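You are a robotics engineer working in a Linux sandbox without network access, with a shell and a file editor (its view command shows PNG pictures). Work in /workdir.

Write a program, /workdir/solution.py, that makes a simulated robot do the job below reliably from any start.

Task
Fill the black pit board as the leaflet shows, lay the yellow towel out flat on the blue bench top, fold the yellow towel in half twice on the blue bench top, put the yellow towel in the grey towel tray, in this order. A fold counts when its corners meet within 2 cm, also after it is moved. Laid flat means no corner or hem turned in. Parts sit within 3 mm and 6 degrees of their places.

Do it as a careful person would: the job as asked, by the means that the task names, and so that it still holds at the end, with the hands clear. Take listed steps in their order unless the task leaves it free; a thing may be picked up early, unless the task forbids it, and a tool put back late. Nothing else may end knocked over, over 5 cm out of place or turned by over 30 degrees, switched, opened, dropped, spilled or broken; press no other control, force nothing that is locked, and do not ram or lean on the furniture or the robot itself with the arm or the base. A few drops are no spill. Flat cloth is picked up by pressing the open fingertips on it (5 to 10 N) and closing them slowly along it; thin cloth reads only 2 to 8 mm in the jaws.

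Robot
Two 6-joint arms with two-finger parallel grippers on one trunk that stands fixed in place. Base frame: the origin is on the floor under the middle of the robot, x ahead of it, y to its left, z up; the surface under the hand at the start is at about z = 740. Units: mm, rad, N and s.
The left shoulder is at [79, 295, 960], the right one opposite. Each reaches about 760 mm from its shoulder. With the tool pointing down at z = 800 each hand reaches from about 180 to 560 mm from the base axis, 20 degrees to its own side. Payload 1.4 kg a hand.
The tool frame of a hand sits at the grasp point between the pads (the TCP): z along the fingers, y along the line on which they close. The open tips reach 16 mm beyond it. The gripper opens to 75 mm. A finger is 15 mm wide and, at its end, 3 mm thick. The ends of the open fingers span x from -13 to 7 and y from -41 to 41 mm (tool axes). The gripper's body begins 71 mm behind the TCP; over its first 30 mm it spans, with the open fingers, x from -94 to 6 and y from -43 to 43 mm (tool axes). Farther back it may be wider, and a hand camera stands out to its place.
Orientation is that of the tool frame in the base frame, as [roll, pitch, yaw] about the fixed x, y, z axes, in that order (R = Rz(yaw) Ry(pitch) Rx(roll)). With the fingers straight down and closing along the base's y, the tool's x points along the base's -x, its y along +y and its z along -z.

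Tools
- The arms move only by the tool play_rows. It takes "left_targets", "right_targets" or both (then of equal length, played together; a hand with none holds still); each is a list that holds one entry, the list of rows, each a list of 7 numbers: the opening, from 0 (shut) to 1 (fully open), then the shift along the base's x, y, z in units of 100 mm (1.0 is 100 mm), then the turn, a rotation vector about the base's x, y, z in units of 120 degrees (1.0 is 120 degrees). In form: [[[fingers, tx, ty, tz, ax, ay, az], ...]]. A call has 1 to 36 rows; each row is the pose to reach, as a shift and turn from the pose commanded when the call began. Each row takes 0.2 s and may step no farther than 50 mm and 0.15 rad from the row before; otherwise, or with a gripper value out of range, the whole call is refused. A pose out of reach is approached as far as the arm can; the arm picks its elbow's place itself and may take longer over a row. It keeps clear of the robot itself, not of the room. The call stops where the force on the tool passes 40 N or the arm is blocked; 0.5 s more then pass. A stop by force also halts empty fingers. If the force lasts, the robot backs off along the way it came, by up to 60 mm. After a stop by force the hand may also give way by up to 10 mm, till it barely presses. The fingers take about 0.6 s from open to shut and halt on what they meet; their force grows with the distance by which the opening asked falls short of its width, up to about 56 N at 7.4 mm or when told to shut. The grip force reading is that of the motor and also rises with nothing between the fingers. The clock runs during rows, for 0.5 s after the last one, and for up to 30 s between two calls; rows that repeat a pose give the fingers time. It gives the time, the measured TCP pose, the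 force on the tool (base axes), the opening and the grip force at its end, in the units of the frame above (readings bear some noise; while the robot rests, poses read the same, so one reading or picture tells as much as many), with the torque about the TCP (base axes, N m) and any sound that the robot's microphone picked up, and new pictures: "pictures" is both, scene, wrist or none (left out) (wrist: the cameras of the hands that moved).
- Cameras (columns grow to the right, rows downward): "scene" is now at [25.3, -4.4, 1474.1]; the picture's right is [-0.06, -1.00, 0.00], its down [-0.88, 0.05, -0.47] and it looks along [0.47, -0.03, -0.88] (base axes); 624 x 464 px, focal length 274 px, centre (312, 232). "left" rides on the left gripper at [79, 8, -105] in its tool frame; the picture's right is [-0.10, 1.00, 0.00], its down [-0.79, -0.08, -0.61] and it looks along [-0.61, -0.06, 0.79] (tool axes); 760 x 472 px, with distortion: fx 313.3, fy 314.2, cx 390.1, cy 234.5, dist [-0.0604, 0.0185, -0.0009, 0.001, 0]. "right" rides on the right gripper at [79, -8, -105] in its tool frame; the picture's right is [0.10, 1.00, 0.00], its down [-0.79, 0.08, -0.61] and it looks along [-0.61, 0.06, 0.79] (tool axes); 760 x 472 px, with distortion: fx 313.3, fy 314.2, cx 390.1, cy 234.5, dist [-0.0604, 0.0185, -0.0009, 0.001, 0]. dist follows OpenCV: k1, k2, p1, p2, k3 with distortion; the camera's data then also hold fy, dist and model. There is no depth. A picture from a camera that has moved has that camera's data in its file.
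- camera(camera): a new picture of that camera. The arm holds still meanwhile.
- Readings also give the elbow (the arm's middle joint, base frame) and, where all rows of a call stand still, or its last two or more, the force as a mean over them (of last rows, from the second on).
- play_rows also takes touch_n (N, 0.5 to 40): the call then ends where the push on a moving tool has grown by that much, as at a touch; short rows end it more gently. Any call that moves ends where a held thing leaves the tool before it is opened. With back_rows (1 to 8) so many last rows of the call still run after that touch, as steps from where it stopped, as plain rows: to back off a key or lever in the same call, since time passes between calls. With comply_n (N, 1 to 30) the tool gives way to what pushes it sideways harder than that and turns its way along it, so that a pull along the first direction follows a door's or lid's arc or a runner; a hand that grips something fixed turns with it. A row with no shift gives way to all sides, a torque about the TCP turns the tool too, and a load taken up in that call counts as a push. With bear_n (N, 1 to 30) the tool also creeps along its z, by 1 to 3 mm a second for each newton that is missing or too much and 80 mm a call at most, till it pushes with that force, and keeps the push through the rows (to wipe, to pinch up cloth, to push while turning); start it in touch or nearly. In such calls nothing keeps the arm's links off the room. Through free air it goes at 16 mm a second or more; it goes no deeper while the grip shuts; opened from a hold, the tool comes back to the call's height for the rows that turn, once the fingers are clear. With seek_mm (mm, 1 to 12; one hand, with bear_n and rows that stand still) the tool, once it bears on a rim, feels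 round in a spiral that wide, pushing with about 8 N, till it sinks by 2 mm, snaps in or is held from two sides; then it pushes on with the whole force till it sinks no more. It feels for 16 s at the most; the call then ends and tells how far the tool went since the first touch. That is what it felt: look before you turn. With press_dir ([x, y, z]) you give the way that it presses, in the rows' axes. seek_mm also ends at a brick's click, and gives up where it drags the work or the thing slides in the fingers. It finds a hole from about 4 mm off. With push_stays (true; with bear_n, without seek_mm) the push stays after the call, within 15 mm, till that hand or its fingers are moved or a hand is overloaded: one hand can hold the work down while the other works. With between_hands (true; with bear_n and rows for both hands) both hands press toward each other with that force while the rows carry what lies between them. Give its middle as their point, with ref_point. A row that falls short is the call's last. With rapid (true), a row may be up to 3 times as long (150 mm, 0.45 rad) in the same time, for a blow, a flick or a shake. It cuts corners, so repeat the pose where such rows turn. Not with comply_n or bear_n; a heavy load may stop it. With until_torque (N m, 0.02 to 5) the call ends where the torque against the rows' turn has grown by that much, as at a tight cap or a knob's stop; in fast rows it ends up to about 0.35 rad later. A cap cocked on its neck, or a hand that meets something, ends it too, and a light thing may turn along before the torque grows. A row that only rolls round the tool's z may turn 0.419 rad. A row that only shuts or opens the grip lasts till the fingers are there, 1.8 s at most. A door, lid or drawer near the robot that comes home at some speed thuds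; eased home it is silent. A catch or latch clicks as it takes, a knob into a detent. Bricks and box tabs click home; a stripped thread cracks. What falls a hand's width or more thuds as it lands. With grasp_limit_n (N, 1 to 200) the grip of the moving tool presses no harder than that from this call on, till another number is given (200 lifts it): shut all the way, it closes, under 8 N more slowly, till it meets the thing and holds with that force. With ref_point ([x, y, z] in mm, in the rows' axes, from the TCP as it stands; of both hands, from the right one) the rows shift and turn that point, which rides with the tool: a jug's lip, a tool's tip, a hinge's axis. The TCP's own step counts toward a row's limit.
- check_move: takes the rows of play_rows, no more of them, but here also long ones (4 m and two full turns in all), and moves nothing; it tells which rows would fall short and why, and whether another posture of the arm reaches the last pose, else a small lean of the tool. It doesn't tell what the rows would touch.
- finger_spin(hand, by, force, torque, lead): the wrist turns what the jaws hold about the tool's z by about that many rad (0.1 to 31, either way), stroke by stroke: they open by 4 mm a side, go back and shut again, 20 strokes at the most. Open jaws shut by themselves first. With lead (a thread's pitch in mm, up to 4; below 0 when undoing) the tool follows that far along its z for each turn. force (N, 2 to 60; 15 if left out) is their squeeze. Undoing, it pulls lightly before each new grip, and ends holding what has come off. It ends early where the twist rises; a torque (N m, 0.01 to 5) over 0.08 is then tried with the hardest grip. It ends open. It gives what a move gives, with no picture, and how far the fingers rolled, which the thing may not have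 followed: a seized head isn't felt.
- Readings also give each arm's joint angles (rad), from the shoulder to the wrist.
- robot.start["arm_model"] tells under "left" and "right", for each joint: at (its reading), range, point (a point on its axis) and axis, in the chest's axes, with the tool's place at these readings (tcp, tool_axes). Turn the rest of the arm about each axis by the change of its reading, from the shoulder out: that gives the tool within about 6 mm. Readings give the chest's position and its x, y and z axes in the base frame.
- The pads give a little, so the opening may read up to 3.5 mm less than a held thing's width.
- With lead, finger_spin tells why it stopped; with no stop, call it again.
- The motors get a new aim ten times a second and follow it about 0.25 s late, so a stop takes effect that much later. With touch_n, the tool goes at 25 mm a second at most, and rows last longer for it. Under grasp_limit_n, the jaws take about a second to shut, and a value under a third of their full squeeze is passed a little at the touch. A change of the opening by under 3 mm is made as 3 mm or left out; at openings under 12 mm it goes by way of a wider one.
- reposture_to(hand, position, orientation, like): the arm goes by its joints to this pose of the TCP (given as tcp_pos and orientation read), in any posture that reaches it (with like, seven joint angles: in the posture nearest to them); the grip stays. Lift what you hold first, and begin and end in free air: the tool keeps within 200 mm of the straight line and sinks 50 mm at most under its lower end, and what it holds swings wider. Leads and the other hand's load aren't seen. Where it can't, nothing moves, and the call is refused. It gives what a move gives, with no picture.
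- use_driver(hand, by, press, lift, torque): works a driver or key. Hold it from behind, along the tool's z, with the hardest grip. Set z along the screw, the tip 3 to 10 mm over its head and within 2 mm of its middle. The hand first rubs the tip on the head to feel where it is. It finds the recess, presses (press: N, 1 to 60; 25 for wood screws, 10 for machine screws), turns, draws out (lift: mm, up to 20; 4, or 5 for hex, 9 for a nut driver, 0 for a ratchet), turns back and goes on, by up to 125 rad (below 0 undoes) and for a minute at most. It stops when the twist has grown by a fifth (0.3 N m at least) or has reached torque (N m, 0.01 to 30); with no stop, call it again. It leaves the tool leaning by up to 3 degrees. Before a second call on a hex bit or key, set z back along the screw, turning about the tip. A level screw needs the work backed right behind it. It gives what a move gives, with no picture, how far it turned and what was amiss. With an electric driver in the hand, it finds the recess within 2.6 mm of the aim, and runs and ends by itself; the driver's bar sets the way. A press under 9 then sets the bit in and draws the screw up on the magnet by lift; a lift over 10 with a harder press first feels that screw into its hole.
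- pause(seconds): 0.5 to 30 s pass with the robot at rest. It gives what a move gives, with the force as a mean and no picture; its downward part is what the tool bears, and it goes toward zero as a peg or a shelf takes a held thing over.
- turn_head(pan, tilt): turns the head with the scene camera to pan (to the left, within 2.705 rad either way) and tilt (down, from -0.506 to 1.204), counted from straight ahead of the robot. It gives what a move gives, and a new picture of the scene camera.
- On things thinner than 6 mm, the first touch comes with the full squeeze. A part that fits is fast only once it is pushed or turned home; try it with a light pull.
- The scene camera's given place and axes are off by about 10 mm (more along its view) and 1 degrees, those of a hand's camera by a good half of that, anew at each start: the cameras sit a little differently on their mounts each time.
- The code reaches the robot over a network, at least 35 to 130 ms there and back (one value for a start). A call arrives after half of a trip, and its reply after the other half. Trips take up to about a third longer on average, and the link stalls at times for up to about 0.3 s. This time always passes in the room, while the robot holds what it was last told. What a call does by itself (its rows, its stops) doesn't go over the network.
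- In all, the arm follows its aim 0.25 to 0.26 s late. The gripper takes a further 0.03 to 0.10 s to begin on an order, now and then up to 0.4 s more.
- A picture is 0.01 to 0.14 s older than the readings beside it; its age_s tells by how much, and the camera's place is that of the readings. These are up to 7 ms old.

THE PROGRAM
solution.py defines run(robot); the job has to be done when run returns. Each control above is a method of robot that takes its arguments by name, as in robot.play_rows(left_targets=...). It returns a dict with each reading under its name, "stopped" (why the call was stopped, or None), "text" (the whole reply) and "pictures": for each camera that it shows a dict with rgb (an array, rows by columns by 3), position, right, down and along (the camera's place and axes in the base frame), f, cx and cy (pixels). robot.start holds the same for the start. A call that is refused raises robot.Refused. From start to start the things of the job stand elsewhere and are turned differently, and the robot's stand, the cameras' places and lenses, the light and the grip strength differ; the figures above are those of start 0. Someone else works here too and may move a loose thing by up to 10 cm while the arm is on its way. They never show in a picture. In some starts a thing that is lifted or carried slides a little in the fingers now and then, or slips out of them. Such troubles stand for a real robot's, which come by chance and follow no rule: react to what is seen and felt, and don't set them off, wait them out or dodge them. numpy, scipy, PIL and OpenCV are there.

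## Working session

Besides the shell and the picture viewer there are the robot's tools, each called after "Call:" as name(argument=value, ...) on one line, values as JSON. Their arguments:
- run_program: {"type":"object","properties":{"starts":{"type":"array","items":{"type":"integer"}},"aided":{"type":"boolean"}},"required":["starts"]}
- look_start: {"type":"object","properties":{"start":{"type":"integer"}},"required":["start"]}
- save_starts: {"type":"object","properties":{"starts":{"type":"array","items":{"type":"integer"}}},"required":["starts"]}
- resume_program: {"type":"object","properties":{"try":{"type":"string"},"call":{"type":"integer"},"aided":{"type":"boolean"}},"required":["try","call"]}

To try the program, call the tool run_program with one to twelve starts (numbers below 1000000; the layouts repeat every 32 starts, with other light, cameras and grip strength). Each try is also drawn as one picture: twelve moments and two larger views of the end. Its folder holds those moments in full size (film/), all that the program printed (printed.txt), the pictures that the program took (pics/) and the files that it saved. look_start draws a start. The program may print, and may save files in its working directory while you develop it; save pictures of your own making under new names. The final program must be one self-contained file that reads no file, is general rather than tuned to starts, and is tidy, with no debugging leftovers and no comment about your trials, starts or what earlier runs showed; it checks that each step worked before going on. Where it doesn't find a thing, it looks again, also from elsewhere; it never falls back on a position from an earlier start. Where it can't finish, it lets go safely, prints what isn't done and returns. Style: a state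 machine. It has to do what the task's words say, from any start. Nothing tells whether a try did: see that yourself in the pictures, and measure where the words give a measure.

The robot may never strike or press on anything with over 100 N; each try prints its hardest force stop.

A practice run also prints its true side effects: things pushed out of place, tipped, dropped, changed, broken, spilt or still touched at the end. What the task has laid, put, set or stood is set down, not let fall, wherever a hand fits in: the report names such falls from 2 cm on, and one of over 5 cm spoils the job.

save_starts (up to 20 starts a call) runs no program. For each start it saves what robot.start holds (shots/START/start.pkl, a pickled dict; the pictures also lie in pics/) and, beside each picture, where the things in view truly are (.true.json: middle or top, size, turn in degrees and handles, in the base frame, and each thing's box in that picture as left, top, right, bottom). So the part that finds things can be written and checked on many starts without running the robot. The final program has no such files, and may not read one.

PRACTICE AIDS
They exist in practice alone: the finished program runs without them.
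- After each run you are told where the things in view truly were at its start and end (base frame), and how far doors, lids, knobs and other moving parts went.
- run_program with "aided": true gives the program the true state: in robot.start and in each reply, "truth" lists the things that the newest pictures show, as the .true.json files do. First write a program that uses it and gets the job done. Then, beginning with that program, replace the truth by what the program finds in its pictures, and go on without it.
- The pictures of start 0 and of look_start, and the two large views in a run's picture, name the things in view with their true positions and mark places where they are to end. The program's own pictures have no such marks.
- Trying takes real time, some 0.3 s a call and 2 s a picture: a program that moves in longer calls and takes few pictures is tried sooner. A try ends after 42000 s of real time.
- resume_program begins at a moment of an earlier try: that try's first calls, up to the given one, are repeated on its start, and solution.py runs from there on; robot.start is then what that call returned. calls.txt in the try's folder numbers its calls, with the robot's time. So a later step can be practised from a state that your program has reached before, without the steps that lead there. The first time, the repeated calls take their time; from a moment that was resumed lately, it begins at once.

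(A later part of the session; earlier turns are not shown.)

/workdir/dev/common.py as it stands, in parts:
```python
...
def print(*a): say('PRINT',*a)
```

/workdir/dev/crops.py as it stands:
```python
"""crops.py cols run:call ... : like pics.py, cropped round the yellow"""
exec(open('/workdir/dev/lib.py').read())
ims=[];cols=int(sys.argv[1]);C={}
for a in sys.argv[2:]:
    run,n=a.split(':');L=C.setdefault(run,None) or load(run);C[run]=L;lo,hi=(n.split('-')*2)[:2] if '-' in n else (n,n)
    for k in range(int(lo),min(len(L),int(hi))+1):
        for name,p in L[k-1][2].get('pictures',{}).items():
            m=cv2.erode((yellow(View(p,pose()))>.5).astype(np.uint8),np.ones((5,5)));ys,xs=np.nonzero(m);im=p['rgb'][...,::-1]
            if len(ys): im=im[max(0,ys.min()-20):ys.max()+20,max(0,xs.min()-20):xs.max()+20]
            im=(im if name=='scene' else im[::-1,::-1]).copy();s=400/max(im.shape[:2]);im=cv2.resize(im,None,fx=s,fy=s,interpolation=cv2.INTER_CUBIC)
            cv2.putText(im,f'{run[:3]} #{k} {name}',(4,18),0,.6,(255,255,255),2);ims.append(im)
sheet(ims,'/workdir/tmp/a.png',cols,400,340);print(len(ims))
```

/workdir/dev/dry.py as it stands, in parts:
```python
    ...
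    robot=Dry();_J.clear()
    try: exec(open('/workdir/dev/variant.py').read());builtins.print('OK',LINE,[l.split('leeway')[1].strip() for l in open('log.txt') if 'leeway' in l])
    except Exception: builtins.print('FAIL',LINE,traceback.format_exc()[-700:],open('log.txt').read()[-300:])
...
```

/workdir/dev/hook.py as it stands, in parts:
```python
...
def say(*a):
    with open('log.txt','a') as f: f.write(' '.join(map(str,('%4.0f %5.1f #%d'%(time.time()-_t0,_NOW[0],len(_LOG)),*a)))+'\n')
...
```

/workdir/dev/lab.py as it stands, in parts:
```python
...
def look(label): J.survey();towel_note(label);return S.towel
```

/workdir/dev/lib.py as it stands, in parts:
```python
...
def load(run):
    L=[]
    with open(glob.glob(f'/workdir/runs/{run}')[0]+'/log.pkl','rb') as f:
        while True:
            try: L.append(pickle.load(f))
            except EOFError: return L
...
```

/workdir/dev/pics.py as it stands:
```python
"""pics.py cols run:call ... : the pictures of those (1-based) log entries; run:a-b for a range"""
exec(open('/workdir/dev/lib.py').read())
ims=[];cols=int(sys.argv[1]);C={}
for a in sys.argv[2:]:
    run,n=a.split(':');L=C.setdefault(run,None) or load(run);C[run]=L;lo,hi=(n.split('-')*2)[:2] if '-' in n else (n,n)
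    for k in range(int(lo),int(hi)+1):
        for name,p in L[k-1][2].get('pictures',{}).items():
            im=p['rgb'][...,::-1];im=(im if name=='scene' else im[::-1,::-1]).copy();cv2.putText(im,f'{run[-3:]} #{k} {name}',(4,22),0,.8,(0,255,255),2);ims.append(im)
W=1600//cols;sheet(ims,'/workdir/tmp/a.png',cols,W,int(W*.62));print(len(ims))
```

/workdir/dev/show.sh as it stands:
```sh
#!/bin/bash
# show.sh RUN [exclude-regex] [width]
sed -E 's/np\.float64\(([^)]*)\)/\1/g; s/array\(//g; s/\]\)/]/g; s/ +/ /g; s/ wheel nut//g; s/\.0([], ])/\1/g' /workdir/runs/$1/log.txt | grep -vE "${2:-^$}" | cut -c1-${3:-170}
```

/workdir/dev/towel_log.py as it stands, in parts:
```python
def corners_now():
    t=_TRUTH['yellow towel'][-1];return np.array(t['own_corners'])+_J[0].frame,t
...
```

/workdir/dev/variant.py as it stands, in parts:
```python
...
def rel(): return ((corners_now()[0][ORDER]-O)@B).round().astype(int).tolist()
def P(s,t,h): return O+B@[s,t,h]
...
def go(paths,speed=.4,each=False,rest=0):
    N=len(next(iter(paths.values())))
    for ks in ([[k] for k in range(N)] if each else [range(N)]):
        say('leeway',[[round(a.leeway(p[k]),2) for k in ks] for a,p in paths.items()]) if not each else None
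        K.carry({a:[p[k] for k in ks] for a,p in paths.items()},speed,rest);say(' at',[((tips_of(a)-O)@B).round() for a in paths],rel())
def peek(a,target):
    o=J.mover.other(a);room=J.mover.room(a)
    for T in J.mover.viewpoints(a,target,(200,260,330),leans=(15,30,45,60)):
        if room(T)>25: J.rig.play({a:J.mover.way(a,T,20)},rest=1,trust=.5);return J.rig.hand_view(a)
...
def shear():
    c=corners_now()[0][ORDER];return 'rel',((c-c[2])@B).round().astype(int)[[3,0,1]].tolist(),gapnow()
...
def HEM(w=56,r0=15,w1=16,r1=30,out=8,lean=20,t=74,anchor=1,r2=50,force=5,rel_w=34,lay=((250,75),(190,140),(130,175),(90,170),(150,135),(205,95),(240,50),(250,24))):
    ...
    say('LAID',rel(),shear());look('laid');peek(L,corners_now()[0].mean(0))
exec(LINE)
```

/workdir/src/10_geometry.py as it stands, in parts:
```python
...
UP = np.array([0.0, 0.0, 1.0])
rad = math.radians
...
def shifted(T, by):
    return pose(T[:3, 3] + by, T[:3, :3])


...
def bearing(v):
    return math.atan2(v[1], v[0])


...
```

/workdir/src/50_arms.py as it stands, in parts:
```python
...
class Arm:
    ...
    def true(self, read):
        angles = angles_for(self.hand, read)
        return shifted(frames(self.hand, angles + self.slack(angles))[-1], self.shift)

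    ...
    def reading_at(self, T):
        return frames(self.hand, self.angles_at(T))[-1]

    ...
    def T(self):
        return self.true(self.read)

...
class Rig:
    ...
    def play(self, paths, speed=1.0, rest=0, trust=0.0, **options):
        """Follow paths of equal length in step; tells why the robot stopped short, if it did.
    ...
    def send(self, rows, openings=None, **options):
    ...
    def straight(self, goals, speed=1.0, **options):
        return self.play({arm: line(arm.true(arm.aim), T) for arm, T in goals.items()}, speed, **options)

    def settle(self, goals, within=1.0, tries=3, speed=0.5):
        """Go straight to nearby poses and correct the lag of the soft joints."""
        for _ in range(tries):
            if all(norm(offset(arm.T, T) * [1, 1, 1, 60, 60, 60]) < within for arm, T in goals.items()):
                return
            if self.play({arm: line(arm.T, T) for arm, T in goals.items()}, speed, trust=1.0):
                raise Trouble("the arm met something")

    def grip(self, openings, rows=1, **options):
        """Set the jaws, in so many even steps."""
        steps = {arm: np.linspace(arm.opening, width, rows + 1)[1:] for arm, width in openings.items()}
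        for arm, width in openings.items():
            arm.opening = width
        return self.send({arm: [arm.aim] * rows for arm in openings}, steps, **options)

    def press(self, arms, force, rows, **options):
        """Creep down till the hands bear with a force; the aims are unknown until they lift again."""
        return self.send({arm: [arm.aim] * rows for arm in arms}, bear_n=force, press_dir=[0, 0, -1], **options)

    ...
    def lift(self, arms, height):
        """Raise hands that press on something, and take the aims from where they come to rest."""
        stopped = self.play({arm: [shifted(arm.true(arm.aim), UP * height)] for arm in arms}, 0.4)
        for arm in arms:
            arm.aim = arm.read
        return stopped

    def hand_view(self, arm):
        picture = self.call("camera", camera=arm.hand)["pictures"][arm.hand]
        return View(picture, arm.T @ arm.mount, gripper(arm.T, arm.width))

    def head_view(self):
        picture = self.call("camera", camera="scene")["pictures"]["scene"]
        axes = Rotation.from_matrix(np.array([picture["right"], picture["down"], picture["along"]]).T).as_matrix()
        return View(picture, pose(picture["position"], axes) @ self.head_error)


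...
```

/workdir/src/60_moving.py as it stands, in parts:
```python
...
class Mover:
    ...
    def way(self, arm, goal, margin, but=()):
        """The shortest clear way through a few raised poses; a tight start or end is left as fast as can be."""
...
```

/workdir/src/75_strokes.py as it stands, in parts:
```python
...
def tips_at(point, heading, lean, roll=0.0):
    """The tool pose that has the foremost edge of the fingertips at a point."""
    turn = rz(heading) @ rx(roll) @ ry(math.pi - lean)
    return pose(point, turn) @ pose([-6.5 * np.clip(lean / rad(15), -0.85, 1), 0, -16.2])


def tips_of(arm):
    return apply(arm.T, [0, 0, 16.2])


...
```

```bash
cd /workdir; dev/show.sh 030_start1 'start|carry|leeway|frame' 230; python dev/crops.py 4 030_start1:2-60
```

```text
 19 282.3 #2 ('rel', [[7, -3, 5], [9, -1, 11], [-8, 1, 19]], 'GAP 21 flat 17')
 72 292.6 #6 pressed [273. 67. 10.] [274. 68. 10.] [[292, 14, 14], [276, 17, 22], [283, 15, 3], [290, 12, 8]]
 113 294.6 #8 swept [252. 62. 11.] 15.1 [[284, 16, 13], [262, 11, 40], [279, 16, 3], [284, 14, 6]] ('rel', [[5, -2, 3], [5, 0, 10], [-17, -5, 37]], 'GAP 41 flat 23')
 132 295.6 #9 shut [250. 61. 13.] 8.6 ('rel', [[5, -2, 4], [5, 0, 11], [-17, -7, 39]], 'GAP 43 flat 23')
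 153 296.6 #10 lifted [253. 72. 35.] 8.4 [[285, 30, 33], [264, 21, 61], [285, 36, 14], [285, 28, 26]]
 232 301.3 #12 at [[ 97., 68., 168.]] [[128, 29, 155], [115, 18, 188], [132, 44, 138], [126, 28, 148]]
 232 301.3 #12 ('rel', [[-6, -16, 10], [-4, -15, 17], [-17, -26, 50]], 'GAP 59 flat 31') 8.3
 304 304.9 #15 at [[250., 65., 28.]] [[279, 24, 16], [267, 13, 50], [273, 26, 3], [276, 23, 9]]
 304 304.9 #15 ('rel', [[3, -3, 6], [6, -2, 13], [-6, -13, 47]], 'GAP 49 flat 16') 8.3
 323 306.1 #16 opened ('rel', [[14, 1, 7], [13, -4, 20], [-3, -7, 39]], 'GAP 40 flat 19')
 343 309 #18 LAID [[292, 10, 9], [279, 12, 21], [275, 12, 3], [294, 13, 3]] ('rel', [[19, 1, 0], [17, -2, 6], [4, 0, 18]], 'GAP 23 flat 19')
 354 312.4 #20 laid area 0.270 sides [160 162 144 151] flaw 11 | open 0.26 top 42 [[468, 192, 3], [469, 173, 3], [469, 177, 21], [471, 190, 9]]
7
```

View /workdir/tmp/a.png

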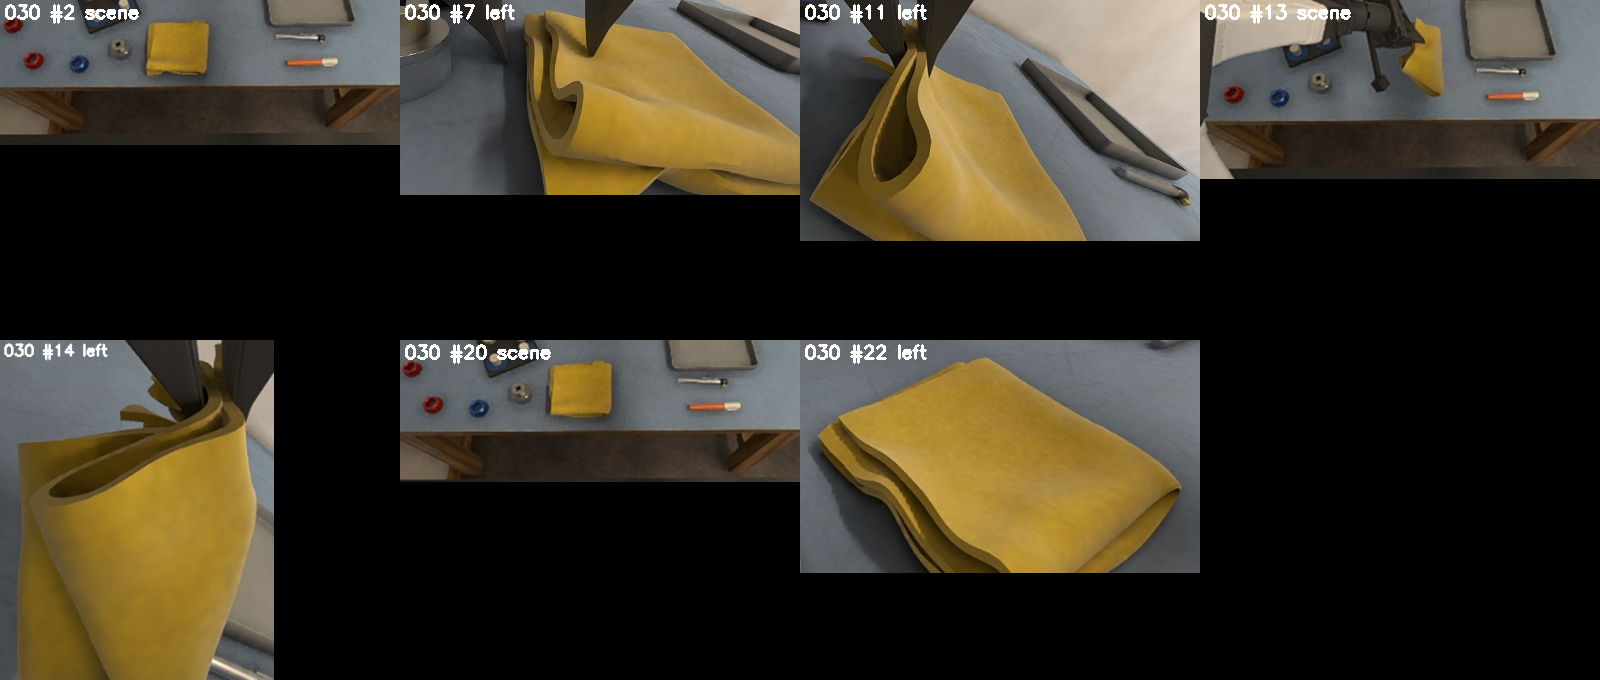

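```bash
cd /workdir
python - <<'E'
s=open('dev/variant.py').read()
s=s.replace("exec(LINE)",'''def FREE(w=56,r0=15,w1=16,r1=35,out=8,lean=15,s=235,anchor=1,r2=35,force=5,rel_w=34,lay=((0,75),(-55,140),(-110,175),(-150,170),(-95,135),(-42,95),(-8,50),(2,24))):
    say(shear());c=np.array(rel());te=c[:,1].min()-3;a=L;o=-u;hd=bearing(o)-math.pi/2
    def at(w_,r,inner): return tips_at(inner-w_/2*(-o*math.cos(rad(r))+UP*math.sin(rad(r))),hd,rad(lean),-rad(r))
    inner=P(s,te-out+w*math.cos(rad(r0)),1+w*math.sin(rad(r0)));T=at(w,r0,inner)
    a.opening=w;J.rig.play({a:J.mover.way(a,shifted(T,UP*45),12,(S.heap,))},rest=1,trust=.5)
    for h in (20,10): J.rig.settle({a:shifted(T,UP*h)},tries=1)
    J.rig.press([a],force,5);say('pressed',((tips_of(a)-O)@B).round(),((T[:3,3]+16.2*T[:3,2]-O)@B).round(),rel());J.rig.hand_view(a)
    fs=np.linspace(0,1,8)[1:];ws=w+fs*(w1-w);A0=a.true(a.aim)
    rows=[a.reading_at(shifted(at(x,r0+f*(r1-r0),inner+o*(w-x)/2*(1-anchor)),A0[:3,3]-T[:3,3])) for f,x in zip(fs,ws)]
    J.rig.send({a:rows},{a:ws},bear_n=force,press_dir=[0,0,-1]);a.opening=w1;say('swept',((tips_of(a)-O)@B).round(),a.width,rel(),shear())
    J.rig.grip({a:0},1);say('shut',((tips_of(a)-O)@B).round(),a.width,shear());J.rig.lift([a],35);say('lifted',((tips_of(a)-O)@B).round(),a.width,rel());J.rig.hand_view(a)
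    path=[tips_at(P(s,te+42-d,h),hd,rad(lean),-rad(r2)) for d,h in lay]
    go({a:path[:4]},rest=1);say(shear(),a.width);J.rig.head_view();J.rig.hand_view(a);go({a:path[4:]});say(shear(),a.width)
    J.rig.grip({a:rel_w},2);say('opened',shear());J.rig.straight({a:shifted(a.T,o*35+UP*18)},.25);J.rig.straight({a:shifted(a.T,UP*40)},.5)
    say('LAID',rel(),shear());look('laid');peek(L,corners_now()[0].mean(0))
exec(LINE)''')
open('dev/variant.py','w').write(s)
E
python dev/dry.py 028_start1 15 'folded();FREE()' | sed 's/np.float64//g'
```

```text
FAIL folded();FREE() Traceback (most recent call last):
  File "/workdir/dev/dry.py", line 22, in <module>
    try: exec(open('/workdir/dev/variant.py').read());builtins.print('OK',LINE,[l.split('leeway')[1].strip() for l in open('log.txt') if 'leeway' in l])
         ~~~~^^^^^^^^^^^^^^^^^^^^^^^^^^^^^^^^^^^^^^^^
  File "<string>", line 105, in <module>
  File "<string>", line 1, in <module>
  File "<string>", line 100, in FREE
  File "<string>", line 1098, in lift
  File "<string>", line 1039, in play
Trouble: a pose is out of reach
  [283, 15, 3], [290, 12, 8]]
   3 281.5 #8 swept [213.   2.  64.] 16.0 [[292, 14, 14], [275, 16, 22], [283, 15, 3], [290, 12, 8]] ('rel', [[7, -3, 5], [9, -1, 11], [-8, 1, 19]], 'GAP 21 flat 17')
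   3 281.5 #9 shut [213.   2.  64.] 7 ('rel', [[7, -3, 5], [9, -1, 11], [-8, 1, 19]], 'GAP 21 flat 17')
```

```bash
cd /workdir; dev/show.sh 016_start1 'carry|displacement|calib|inspect|pick|hand_over|sight|lower|seat' 200 | head -30; cat dev/ex10.py; cat dev/state.py; python - <<'E'
import pickle,numpy as np
A=pickle.load(open('tmp/all.pkl','rb'))
print(type(A), type(A[0]))
for s in range(32):
    t=[x for x in (A[s] if isinstance(A[s],list) else A[s].values()) if isinstance(x,dict) and x.get('name')=='grey towel tray']
    print(s,[(np.round(x['centre'][:2]).tolist(),x['yaw']) for x in t][:1],end='; ')
E
```

```text
 25 6.3 #7 get_ready 
 124 47.1 #33 METHOD {1: 'M', 2: 'M'} [ 0.9 0.4 -0. ]
 304 97.6 #70 look area 0.372 sides [265 178 140 163] flaw 22 | open 0.38 top 57 [[559, 65, 3], [475, -20, 3], [723, -113, 3], [624, 96, 4]]
 304 97.6 #70 place [455. 40.] 0.0
 442 115.6 #77 pinch TROUBLE a hand has missed the towel
 442 115.6 #77 draw_near TROUBLE a hand has missed the towel
 442 115.6 #77 TROUBLE a hand has missed the towel
 468 122.7 #82 look area 0.410 sides [260 181 161 174] flaw 23 | open 0.41 top 53 [[545, 61, 3], [473, -32, 3], [726, -112, 3], [623, 96, 5]]
 468 122.7 #82 place [455. 40.] 0.0
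 586 140.7 #89 pinch TROUBLE a hand has missed the towel
 586 140.7 #89 draw_near TROUBLE a hand has missed the towel
 586 140.7 #89 TROUBLE a hand has missed the towel
 590 141.3 #90 stop: stopped in row 1 (right hand): the held thing left the tool; the commanded pose is now the measured one
 611 147.8 #94 look area 0.418 sides [256 187 173 168] flaw 20 | open 0.42 top 53 [[538, 63, 3], [471, -40, 3], [728, -111, 3], [623, 96, 5]]
 612 147.8 #94 place [455. 40.] 0.0
 717 166.6 #101 pinch [('r', [491., -49.], (-15, 25), (-15, 25), 4.0)]
 762 172.6 #104 draw_near 
 773 176.8 #106 look area 0.602 sides [304 120 295 312] flaw 32 | open 0.61 top 47 [[528, 111, 8], [335, 151, 3], [458, -107, 3], [693, 63, 4]]
 774 176.8 #106 place [455. 40.] 0.0
 849 194.9 #115 pinch [('l', [354., 139.], (-28, 25), (-54, 42), 3.4), ('r', [464., -85.], (70, 25), (44, 42), 4.8)]
 988 212.2 #121 look area 0.970 sides [291 296 294 285] flaw 7 | open 0.98 top 8 [[603, 196, 6], [310, 188, 5], [314, -101, 4], [607, -101, 4]]
1051 237.1 #131 pinch [('l', [461., 144.], (-88, 15), (-88, 25), 3.5), ('r', [464., -54.], (90, 15), (90, 15), 3.6)]
1119 249.6 #136 fold1 area 0.490 sides [147 300 143 293] flaw 9 | open 0.49 top 29 [[466, 196, 13], [463, 187, 3], [466, -102, 3], [473, -100, 9]]
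1119 249.6 #136 MISS1 M [-1. 0.] 14 [[-7, 2, 6], [-3, 9, 10]] moved [-152. -153.]
1170 263.1 #143 pinch [('l', [407., 47.], (1, 15), (1, 25), 6.7)]
1255 277.1 #148 fold2 area 0.284 sides [154 176 152 156] flaw 11 | open 0.29 top 37 [[500, 32, 15], [480, 48, 3], [485, 41, 3], [501, -6, 3]]
1255 277.1 #148 MISS2 M [ 0. -1.] 58 [[-3, -9, 15], [-19, 11, 3], [35, -8, 3], [-12, 6, 3]] was [[-151, -6, 13], [-142, -3, 3], [145, 1, 9], [147, 8, 3]]
1269 285.7 #151 stow 1.10059528380324
1322 296.9 #158 pinch [('r', [429., -84.], (-18, 15), (-6, 35), 8.2)]
1423 309.3 #163 tray area 0.312 sides [165 172 168 163] flaw 20 | open 0.28 top 40 [[655, -223, 22], [637, -195, 12], [633, -195, 7], [643, -217, 7]]
def run(robot):
  try:
    J=Job(robot);F=J.folder;S=J.scene;V=START//32;K=F.stroker
    METHOD[1],METHOD[2]=['MM','CC','XX','MC','CM','XC','MX','CC','MM','CX','MC','XM'][V%12]
    J.get_ready();J.calibrate_arms()
    J.frame=(S.board.spot()[0]-truth_of('pit board',S.board.spot()[0])['centre'])*[1,1,0];say('METHOD',METHOD,J.frame)
    for p in list(S.parts):
        if p.T is not None and -150<p.middle()[1]<215: J.handler.seat(J.handler.fetch(p))
    def look(label): J.survey();towel_note(label);return S.towel
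    def attempt(f):
        try: return f()
        except Trouble as e:
            say('TROUBLE',e)
            if K.pinching:
                J.rig.straight({a:shifted(a.T,UP*(BENCH+30-tips_of(a)[2])) for a in K.pinching},.5);K.release()
    def fold(nth):
        q=S.towel.quad();cost,paths,k=F.plan_fold(q,nth);n=unit(q[k-1]-q[k]);u=unit(q[(k+1)%4]-q[k]);c0=corners_now()[0]
        K.pinch(paths,_manner(nth),200);K.carry({a:P[1:] for a,P in paths.items()},.4);K.release(24 if nth==1 else 30)
        look('fold%d'%nth);c=corners_now()[0];lead=np.argsort(c0@n);B=np.array([n,u,UP]).T
        if nth==1:
            pairs=[sorted(p,key=lambda i:c0[i]@n) for p in np.argsort(c0@u).reshape(2,2)];d=[(c[a]-c[b])@B for a,b in pairs];gap_=max(norm(d,axis=1))
            say('MISS1',METHOD[1],n[:2].round(),'%.0f'%gap_,np.round(d).astype(int).tolist(),'moved',np.round([(c[b]-c0[b])@n for a,b in pairs]))
        else:
            gap_=cdist(c,c).max();say('MISS2',METHOD[2],n[:2].round(),'%.0f'%gap_,((c[lead]-at_height(c.mean(0),BENCH))@B).round().astype(int).tolist(),'was',((c0[lead]-at_height(c0.mean(0),BENCH))@B).round().astype(int).tolist())
        return gap_,n*(1 if METHOD[nth]=='M' else -1)
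    for rounds in range(2):
        for k in range(5):
            if is_flat(look('look')): break
            place,shift=F.make_room();say('place',place.middle[:2],round(place.turn,1))
            if shift.any(): attempt(lambda:F.slide_tray(shift));continue
            attempt(lambda:F.spread(place) or F.draw_near(place))
        else: return
        r=attempt(lambda:fold(1))
        if r and r[0]<45: break
    else: return
    r=attempt(lambda:fold(2))
    if r:
        J.mover.look_at(J.arms['left'],corners_now()[0].mean(0),(200,260));J.mover.step_aside(J.arms['left'])
        q=S.towel.quad();nose=(np.cross(sides_of(q),UP)@r[1]).argmax();plan=F.plan_stowing(q,nose,np.zeros(3));say('stow',plan and plan[0])
        attempt(lambda:F.stow(plan[1]));look('tray');c=corners_now()[0];say('MISS3 %.0f'%cdist(c,c).max(),(S.towel.middle-S.tray.spot()[0]).round())
        J.mover.look_at(J.arms['right'],c.mean(0),(220,280))
  except Exception: say(traceback.format_exc())
"""state.py RUN : replays the run's get_ready and calibrate_arms offline, writes runs/RUN/state.pkl"""
import sys,os,pickle
run=sys.argv[1];D='/workdir/runs/'+run;s=int(run.split('start')[1])
os.makedirs(f'/workdir/tmp/rp_start{s}',exist_ok=True);os.chdir(f'/workdir/tmp/rp_start{s}')
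for f in ('log.pkl','log.txt'):
    if os.path.exists(f): os.remove(f)
src=open(D+'/solution.py').read();exec(src)
F=open(D+'/log.pkl','rb')
class R:
    class Refused(Exception): pass
    start=pickle.load(open(f'/workdir/shots/{s%32}/start.pkl','rb'))
    def __getattr__(self,n):
        def f(**k):
            c,kk,r,_=pickle.load(F);assert c==n,(c,n);return r
        return f
J=Job(R());J.get_ready();J.calibrate_arms();S=J.scene
pickle.dump(dict(arms={h:dict(offsets=a.offsets,sag=a.sag,shift=a.shift,mount=a.mount) for h,a in J.arms.items()},head=J.rig.head_error,bench=S.bench.T,board=S.board.T,frame=(S.board.spot()[0]-truth_of('pit board',S.board.spot()[0])['centre'])*[1,1,0]),open(D+'/state.pkl','wb'))
print(open('log.txt').read())
<class 'dict'> <class 'dict'>
0 [([479.0, -251.0], -103.0)]; 1 [([567.0, -243.0], -89.0)]; 2 [([550.0, -452.0], -114.0)]; 3 [([554.0, -218.0], -59.0)]; 4 [([545.0, -379.0], -108.0)]; 5 [([558.0, -325.0], -87.0)]; 6 [([523.0, -279.0], -85.0)]; 7 [([501.0, -254.0], -59.0)]; 8 [([555.0, -339.0], -71.0)]; 9 []; 10 [([533.0, -473.0], -93.0)]; 11 [([545.0, -379.0], -73.0)]; 12 [([581.0, -256.0], -72.0)]; 13 []; 14 [([602.0, -335.0], -92.0)]; 15 [([545.0, -389.0], -72.0)]; 16 [([629.0, -397.0], -72.0)]; 17 [([505.0, -389.0], -101.0)]; 18 [([571.0, -403.0], -110.0)]; 19 [([526.0, -254.0], -85.0)]; 20 []; 21 [([470.0, -273.0], -85.0)]; 22 [([471.0, -247.0], -97.0)]; 23 [([592.0, -311.0], -120.0)]; 24 [([570.0, -149.0], -107.0)]; 25 [([518.0, -211.0], -83.0)]; 26 [([439.0, -480.0], -83.0)]; 27 [([584.0, -95.0], -86.0)]; 28 [([539.0, -477.0], -75.0)]; 29 []; 30 [([539.0, -184.0], -76.0)]; 31 [([550.0, -401.0], -95.0)]; 
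```

```bash
cd /workdir; cat src/60_moving.py src/90_job.py
```

```text
# ---------------------------------------------------------------- getting about without touching

SIGHT_LINE = unit([-0.33, 0.0, 0.94])


def strain(arm, T):
    """How awkward a pose is for the arm; infinite where it cannot be held."""
    leeway, elbow = arm.leeway(T), arm.angles_at(T)[2]
    return math.inf if leeway < 0.04 or elbow < 0.6 else max(0, 0.3 - leeway) * 5 + max(0, 1.1 - elbow) * 4


def crowding(clearance, least=3.0):
    return math.inf if clearance < least else max(0, 12 - clearance) / 4


def least_costly(choices, surcharge):
    """The best of some (cost, ...) choices, or None; the surcharge is only reckoned for those that can win."""
    best = (math.inf,)
    for choice in sorted(choices, key=lambda choice: choice[0]):
        if choice[0] >= best[0]:
            break
        best = min(best, (choice[0] + surcharge(choice), *choice[1:]), key=lambda choice: choice[0])
    return best if best[0] < math.inf else None


def shortest_way(hand, poses, is_clear):
    """The poses along the shortest clear route from the first pose to the second, by way of the others."""
    angles = [angles_for(hand, T) * JOINT_WEIGHTS for T in poses]
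    lengths, legs = cdist(angles, angles) + 0.05, {}
    while True:
        before = shortest_path(lengths, indices=0, return_predecessors=True)[1]
        if before[1] < 0:
            return None
        route = [1]
        while route[0] != 0:
            route.insert(0, before[route[0]])
        for leg in zip(route, route[1:]):
            if leg not in legs:
                legs[leg] = sweep(hand, poses[leg[0]], poses[leg[1]])
                if not all(is_clear(T) for T in legs[leg]):
                    lengths[leg] = 0
                    break
        else:
            return [T for leg in zip(route, route[1:]) for T in legs[leg]]


def aside(hand):
    """Where an arm waits while the other works."""
    return tool([330, 290 if hand == "left" else -380, 1040], 0, rad(30))


class Mover:
    """Chooses poses and ways for the arms that keep clear of the scene and of each other."""

    def __init__(self, rig, scene):
        self.rig, self.scene, self.arms = rig, scene, rig.arms

    def other(self, arm):
        return self.arms[OTHER[arm.hand]]

    def room(self, arm, *but, other=True):
        """A function that gives the arm's clearance at a pose; with low, the fingers may be down at the bench."""
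        things = self.scene.obstacles(arm.held, self.other(arm).held, *but)
        mate = self.other(arm).balls(self.other(arm).T) if other else None

        def clearance(T, width=None, low=False, loaded=True):
            balls = arm.balls(T, width, loaded)
            heights = (balls[:, 2] - balls[:, 3])[balls[:, 3] > (15 if low else -1)] - BENCH
            most = min(75.0, heights.min())
            if T[0, 3] < 350:
                most = gap(arm.balls(arm.reading_at(T), width, False), [(PLATFORM, pose())], most)
            return gap(balls, things, min(most, gap_between(balls, mate)) if other else most)

        return clearance

    def way(self, arm, goal, margin, but=()):
        """The shortest clear way through a few raised poses; a tight start or end is left as fast as can be."""
        clearance, start = self.room(arm, *but), arm.true(arm.aim)
        ends = [(T, clearance(T)) for T in (start, goal)]
        vias = [shifted(T, [-0.2 * rise, 0, rise]) for T in (start, goal) for rise in (30, 70, 130, 210)]
        vias += [shifted(start, UP * 50), start @ pose([0, 0, -50])]
        halfway = sweep(arm.hand, start, goal, 2)[0]
        vias += [shifted(halfway, [dx, 0, rise]) for dx in (-70, 0, 70) for rise in (40, 110, 200)]
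        vias += [aside(arm.hand), tool([380, 180 * SIDE[arm.hand], 1000], 0, rad(20))]
        poses = [start, goal] + [T for T in vias if arm.leeway(T) > 0.02]
        for grace in (0, 50):

            def is_clear(T):
                gone = [max(0, norm(offset(E, T) * [1, 1, 1, 100, 100, 100]) - grace) for E, _ in ends]
                return clearance(T) > min(margin, *(left - 1 - grace / 20 + d / 5 for (_, left), d in zip(ends, gone)))

            way = shortest_way(arm.hand, poses, is_clear)
            if way:
                return way
        raise Trouble("there is no clear way for the arm")

    def travel(self, arm, goal, margin=25, but=(), rest=1):
        other = self.other(arm)
        if not other.held and gap_between(arm.balls(goal), other.balls(other.T)) < 60:
            self.step_aside(other)
        if self.rig.play({arm: self.way(arm, goal, margin, but)}, 0.75 if arm.held else 1.0, rest, trust=0.5):
            raise Trouble("the arm was stopped on its way")

    def step_aside(self, arm):
        if norm(arm.T[:3, 3] - aside(arm.hand)[:3, 3]) > 40:
            if self.rig.play({arm: self.way(arm, aside(arm.hand), 25)}, trust=0.5):
                raise Trouble("the arm was stopped on its way")

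    def park(self):
        """Raise both arms out of the head's sight."""
        ways = {arm: self.way(arm, parked(hand), 25) for hand, arm in self.arms.items()}
        count = max(len(way) for way in ways.values())
        ways = {arm: [pose_along([arm.T] + way, s) for s in np.linspace(0, len(way), count + 1)[1:]] for arm, way in ways.items()}
        if self.rig.play(ways, trust=0.5):
            raise Trouble("the arms were stopped on their way up")

    def viewpoints(self, arm, target, distances, leans=(-20, 0, 15, 30, 45), margin=30):
        """Poses from which the hand's camera sees a point, the handiest first."""
        clearance, choices = self.room(arm, other=False), []
        for k, distance in enumerate(distances):
            for lean, heading in itertools.product(leans, range(-160, 161, 20)):
                T = tool(target, rad(heading), rad(lean))
                T = shifted(T, -T[:3, :3] @ (arm.mount[:3, 3] + distance * SIGHT_LINE))
                angles = arm.angles_at(T)
                if angles[2] > 0.85 and arm.leeway(T) > 0.08:
                    choices.append((arm.distance(T) + abs(lean - 15) / 30 + abs(angles[5]) + k, T))
        for _, T in sorted(choices, key=lambda choice: choice[0]):
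            eye = apply(T, arm.mount[:3, 3])
            blocked = first_hit(self.scene.things(), eye, unit(target - eye)[None])[0][0] < norm(target - eye) - 60
            if not blocked and clearance(T) > margin:
                yield T

    def look_at(self, arm, target, distances, **options):
        """A picture of a point from the hand's camera, or None where the arm cannot get a view."""
        for T in self.viewpoints(arm, target, distances, **options):
            self.travel(arm, T)
            return self.rig.hand_view(arm)
        return None

    def refit_board(self, view, spread=(6, 6, 5, 1.2, 1.2, 1.2), reach=30):
        """The board's outline in a hand's picture, starting from where it was last seen."""
        board, view = self.scene.board, view.among(self.scene.things(self.scene.board, *self.scene.seated()))
        solids = board.solids + [moved(s, part.seat) for part in self.scene.seated() for s in part.solids]
        guesses = [board.T]
        if reach:
            tries = [board.T @ pose([0, 0, z], rz(rad(a))) for a, z in ((0, 0), (-4, 0), (4, 0), (0, 14), (0, -14))]
            guesses = [T for _, T in slide(view, solids, tries, reach, BENCH_BLUE)[:1]]
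        fits = [Fit([view], solids, T, spread, board.T, (10, 6, 4, 3, 2), BENCH_BLUE) for T in guesses]
        return fits[0] if fits and fits[0].share > 0.6 and fits[0].count > 50 else None

    def find_board(self, first):
        """Find the board again from farther off; gives the view that shows it."""
        board = self.scene.board
        for arm, distances in ((first, (340, 400, 280)), (self.other(first), (400, 480, 560))):
            view = self.look_at(arm, board.middle(), distances, margin=50)
            fit = view and self.refit_board(view, (40, 40, 8, 2, 2, 10), 60)
            if view and not fit:
                fit = self.scene.find(view, board, board.spot()[0], least=0.5)
            if fit:
                board.T = fit.T
                return view
        raise Trouble("the board is not to be seen")


# ---------------------------------------------------------------- calibration


def find_mount(rig, arm):
    """Where the hand's camera really sits, from the outline of the fingers in its picture."""
    view = rig.hand_view(arm)
    view.T, view.things = CAMERA_MOUNT[arm.hand], []
    solids = [moved(s, pose([0, side * arm.width / 2, 0])) for side in (1, -1) for s in FINGERS[side]] + PALM
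    guesses = [pose(-view.T[:3, 2] * d) for d in range(-30, 36, 5)]
    guess = pose(slide(view, solids, guesses, 50, ANY_BACKDROP)[0][1][:3, 3])
    fit = Fit([view], solids, guess, [8, 8, 10, 0.3, 0.3, 0.3], pose(), (12, 8, 5, 3, 2), ANY_BACKDROP)
    if fit.share < 0.6:
        raise Trouble("the fingers are unclear in the hand's picture")
    arm.mount = inv(fit.T) @ view.T


def board_sightings(mover, arm, count=6):
    """See the board from poses that differ widely; (reading, board in the tool frame, weights) for each."""
    board = mover.scene.board
    poses = list(mover.viewpoints(arm, board.middle(), (290, 350, 420, 500, 580, 660), range(0, 76, 15), 60))
    angles = np.array([angles_for(arm.hand, T) for T in poses]) * [1.5, 1.5, 1, 1, 1, 0.5]
    nearness = np.array([np.clip(1.5 - norm(T[:3, 3] - board.middle()) / 500, 0.2, 1) for T in poses])
    chosen = [0]
    while len(chosen) < min(count + 3, len(poses)):
        chosen.append((cdist(angles, angles[chosen]).min(1) * nearness).argmax())
    planned, spare, sightings = chosen[:count], chosen[count:], []
    while planned:
        k = min(planned, key=lambda k: arm.distance(poses[k]))
        planned.remove(k)
        mover.travel(arm, poses[k], margin=60, rest=2)
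        fit = mover.refit_board(mover.rig.hand_view(arm), (40, 40, 40, 6, 6, 6), 90)
        if fit and fit.count > 100:
            weights = np.linalg.cholesky(inv(fit.cov / 4 + np.diag([0.3] * 3 + [0.001] * 3) ** 2)).T
            sightings.append((arm.read, inv(arm.T) @ fit.T, weights))
        elif spare:
            planned.append(spare.pop(0))
    if len(sightings) < 2:
        raise Trouble("the board was not seen well enough to calibrate the arm")
    return sightings


def calibrate(arm, sightings, board):
    """Find the joint offsets, the sag and the shift of an arm that make its sightings agree with the head's."""

    def residuals(x):
        arm.offsets, arm.sag, arm.shift = rad(2.5) * x[:6], rad(0.3) + rad(0.12) * x[6:9], [12, 9, 4] * x[9:12]
        twist, misses = pose(R=rotm(rad(0.25) * x[12:])), [x]
        for read, relative, weights in sightings:
            miss = weights @ offset(arm.true(read) @ twist @ relative, board.T)
            misses.append(miss / (1 + miss @ miss / 60) ** 0.25)
        return np.concatenate(misses)

    x = least_squares(residuals, np.zeros(15), max_nfev=25).x
    misses = residuals(x)[len(x) :]
    if np.median(abs(misses)) > 3:
        raise Trouble(f"the sightings of the {arm.hand} hand do not agree")
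    arm.mount = pose(R=rotm(rad(0.25) * x[12:])) @ arm.mount
    return misses
# ---------------------------------------------------------------- the job as a state machine

SETBACKS_ALLOWED = 12


class Job:
    """Each state does one step, checks it and gives the state that follows."""

    def __init__(self, robot):
        self.rig, self.scene = Rig(robot), Scene()
        self.mover = Mover(self.rig, self.scene)
        self.handler, self.folder = Handler(self.mover), Folder(self.mover)
        self.arms = self.rig.arms
        self.stage = self.get_ready
        self.setbacks = 0

    def run(self):
        state = self.stage
        while state:
            try:
                state = state()
            except Trouble as trouble:
                print(f"Setback: {trouble}.")
                self.setbacks += 1
                state = self.recover if self.setbacks <= SETBACKS_ALLOWED else self.give_up

    def must_find(self, view, thing, near=None, least=0.5):
        fit = self.scene.find(view, thing, near, least=least)
        if not fit:
            raise Trouble(f"the {thing.name} is not to be seen")
        return fit.T

    def survey(self):
        """Look at all things from the head."""
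        self.mover.park()
        scene, view = self.scene, self.rig.head_view()
        if scene.board.T is None:
            scene.board.T = self.must_find(view, scene.board)
        else:
            seen = scene.find(view, scene.board, scene.board.spot()[0], least=0.5)
            if seen and norm(seen.T[:2, 3] - scene.board.T[:2, 3]) > 10:
                scene.board.T = seen.T
        scene.find_leaflet(view)
        scene.find_towel(view)
        scene.tray.T = self.must_find(view, scene.tray, least=0.5)
        scene.glimpse(view, [part for part in scene.parts if part.seat is None])

    def align_head(self):
        """Correct the head camera's pose by the bench top and the robot's deck."""
        self.rig.head_error = np.eye(4)
        view = self.rig.head_view()
        self.rig.head_error = inv(view.T) @ self.scene.find_bench(view)

    def get_ready(self):
        self.mover.park()
        self.rig.call("turn_head", pan=0.04 * self.setbacks * (-1) ** self.setbacks, tilt=1.05)
        for arm in self.arms.values():
            find_mount(self.rig, arm)
        self.scene.board.T = None
        self.align_head()
        self.survey()
        return self.calibrate_arms

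    def calibrate_arms(self):
        for hand in ("right", "left"):
            arm = self.arms[hand]
            calibrate(arm, board_sightings(self.mover, arm), self.scene.board)
            self.mover.travel(arm, parked(hand), rest=0)
        self.stage = self.fill_board
        return self.stage

    def fill_board(self):
        loose = [part for part in self.scene.parts if part.seat is None]
        if not loose:
            return self.check_board
        self.handler.seat(self.handler.fetch(loose[0]))
        return self.fill_board

    def check_board(self):
        for part in self.handler.astray(self.scene.seated()):
            part.seat = part.T = None
        if len(self.scene.seated()) < len(self.scene.parts):
            raise Trouble("a part is not in its place")
        return None

    def recover(self):
        """Put down what the hands hold, look at everything anew and take up the stage again."""
        self.free_hands()
        if self.stage != self.get_ready:
            self.survey()
        return self.stage

    def free_hands(self):
        for arm in self.arms.values():
            if arm.held and arm.width < arm.held.width - 5:
                arm.held = None
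        holding = [arm for arm in self.arms.values() if arm.held]
        if len(holding) == 2:
            self.rig.grip({holding[0]: holding[0].held.width + 2 * PLAY}, grasp_limit_n=200)
            holding.pop(0).held = None
        for arm in holding:
            self.handler.put_aside(arm)
        self.rig.grip({arm: 50 for arm in self.arms.values()}, grasp_limit_n=200)

    def give_up(self):
        return None


def run(robot):
    Job(robot).run()
```

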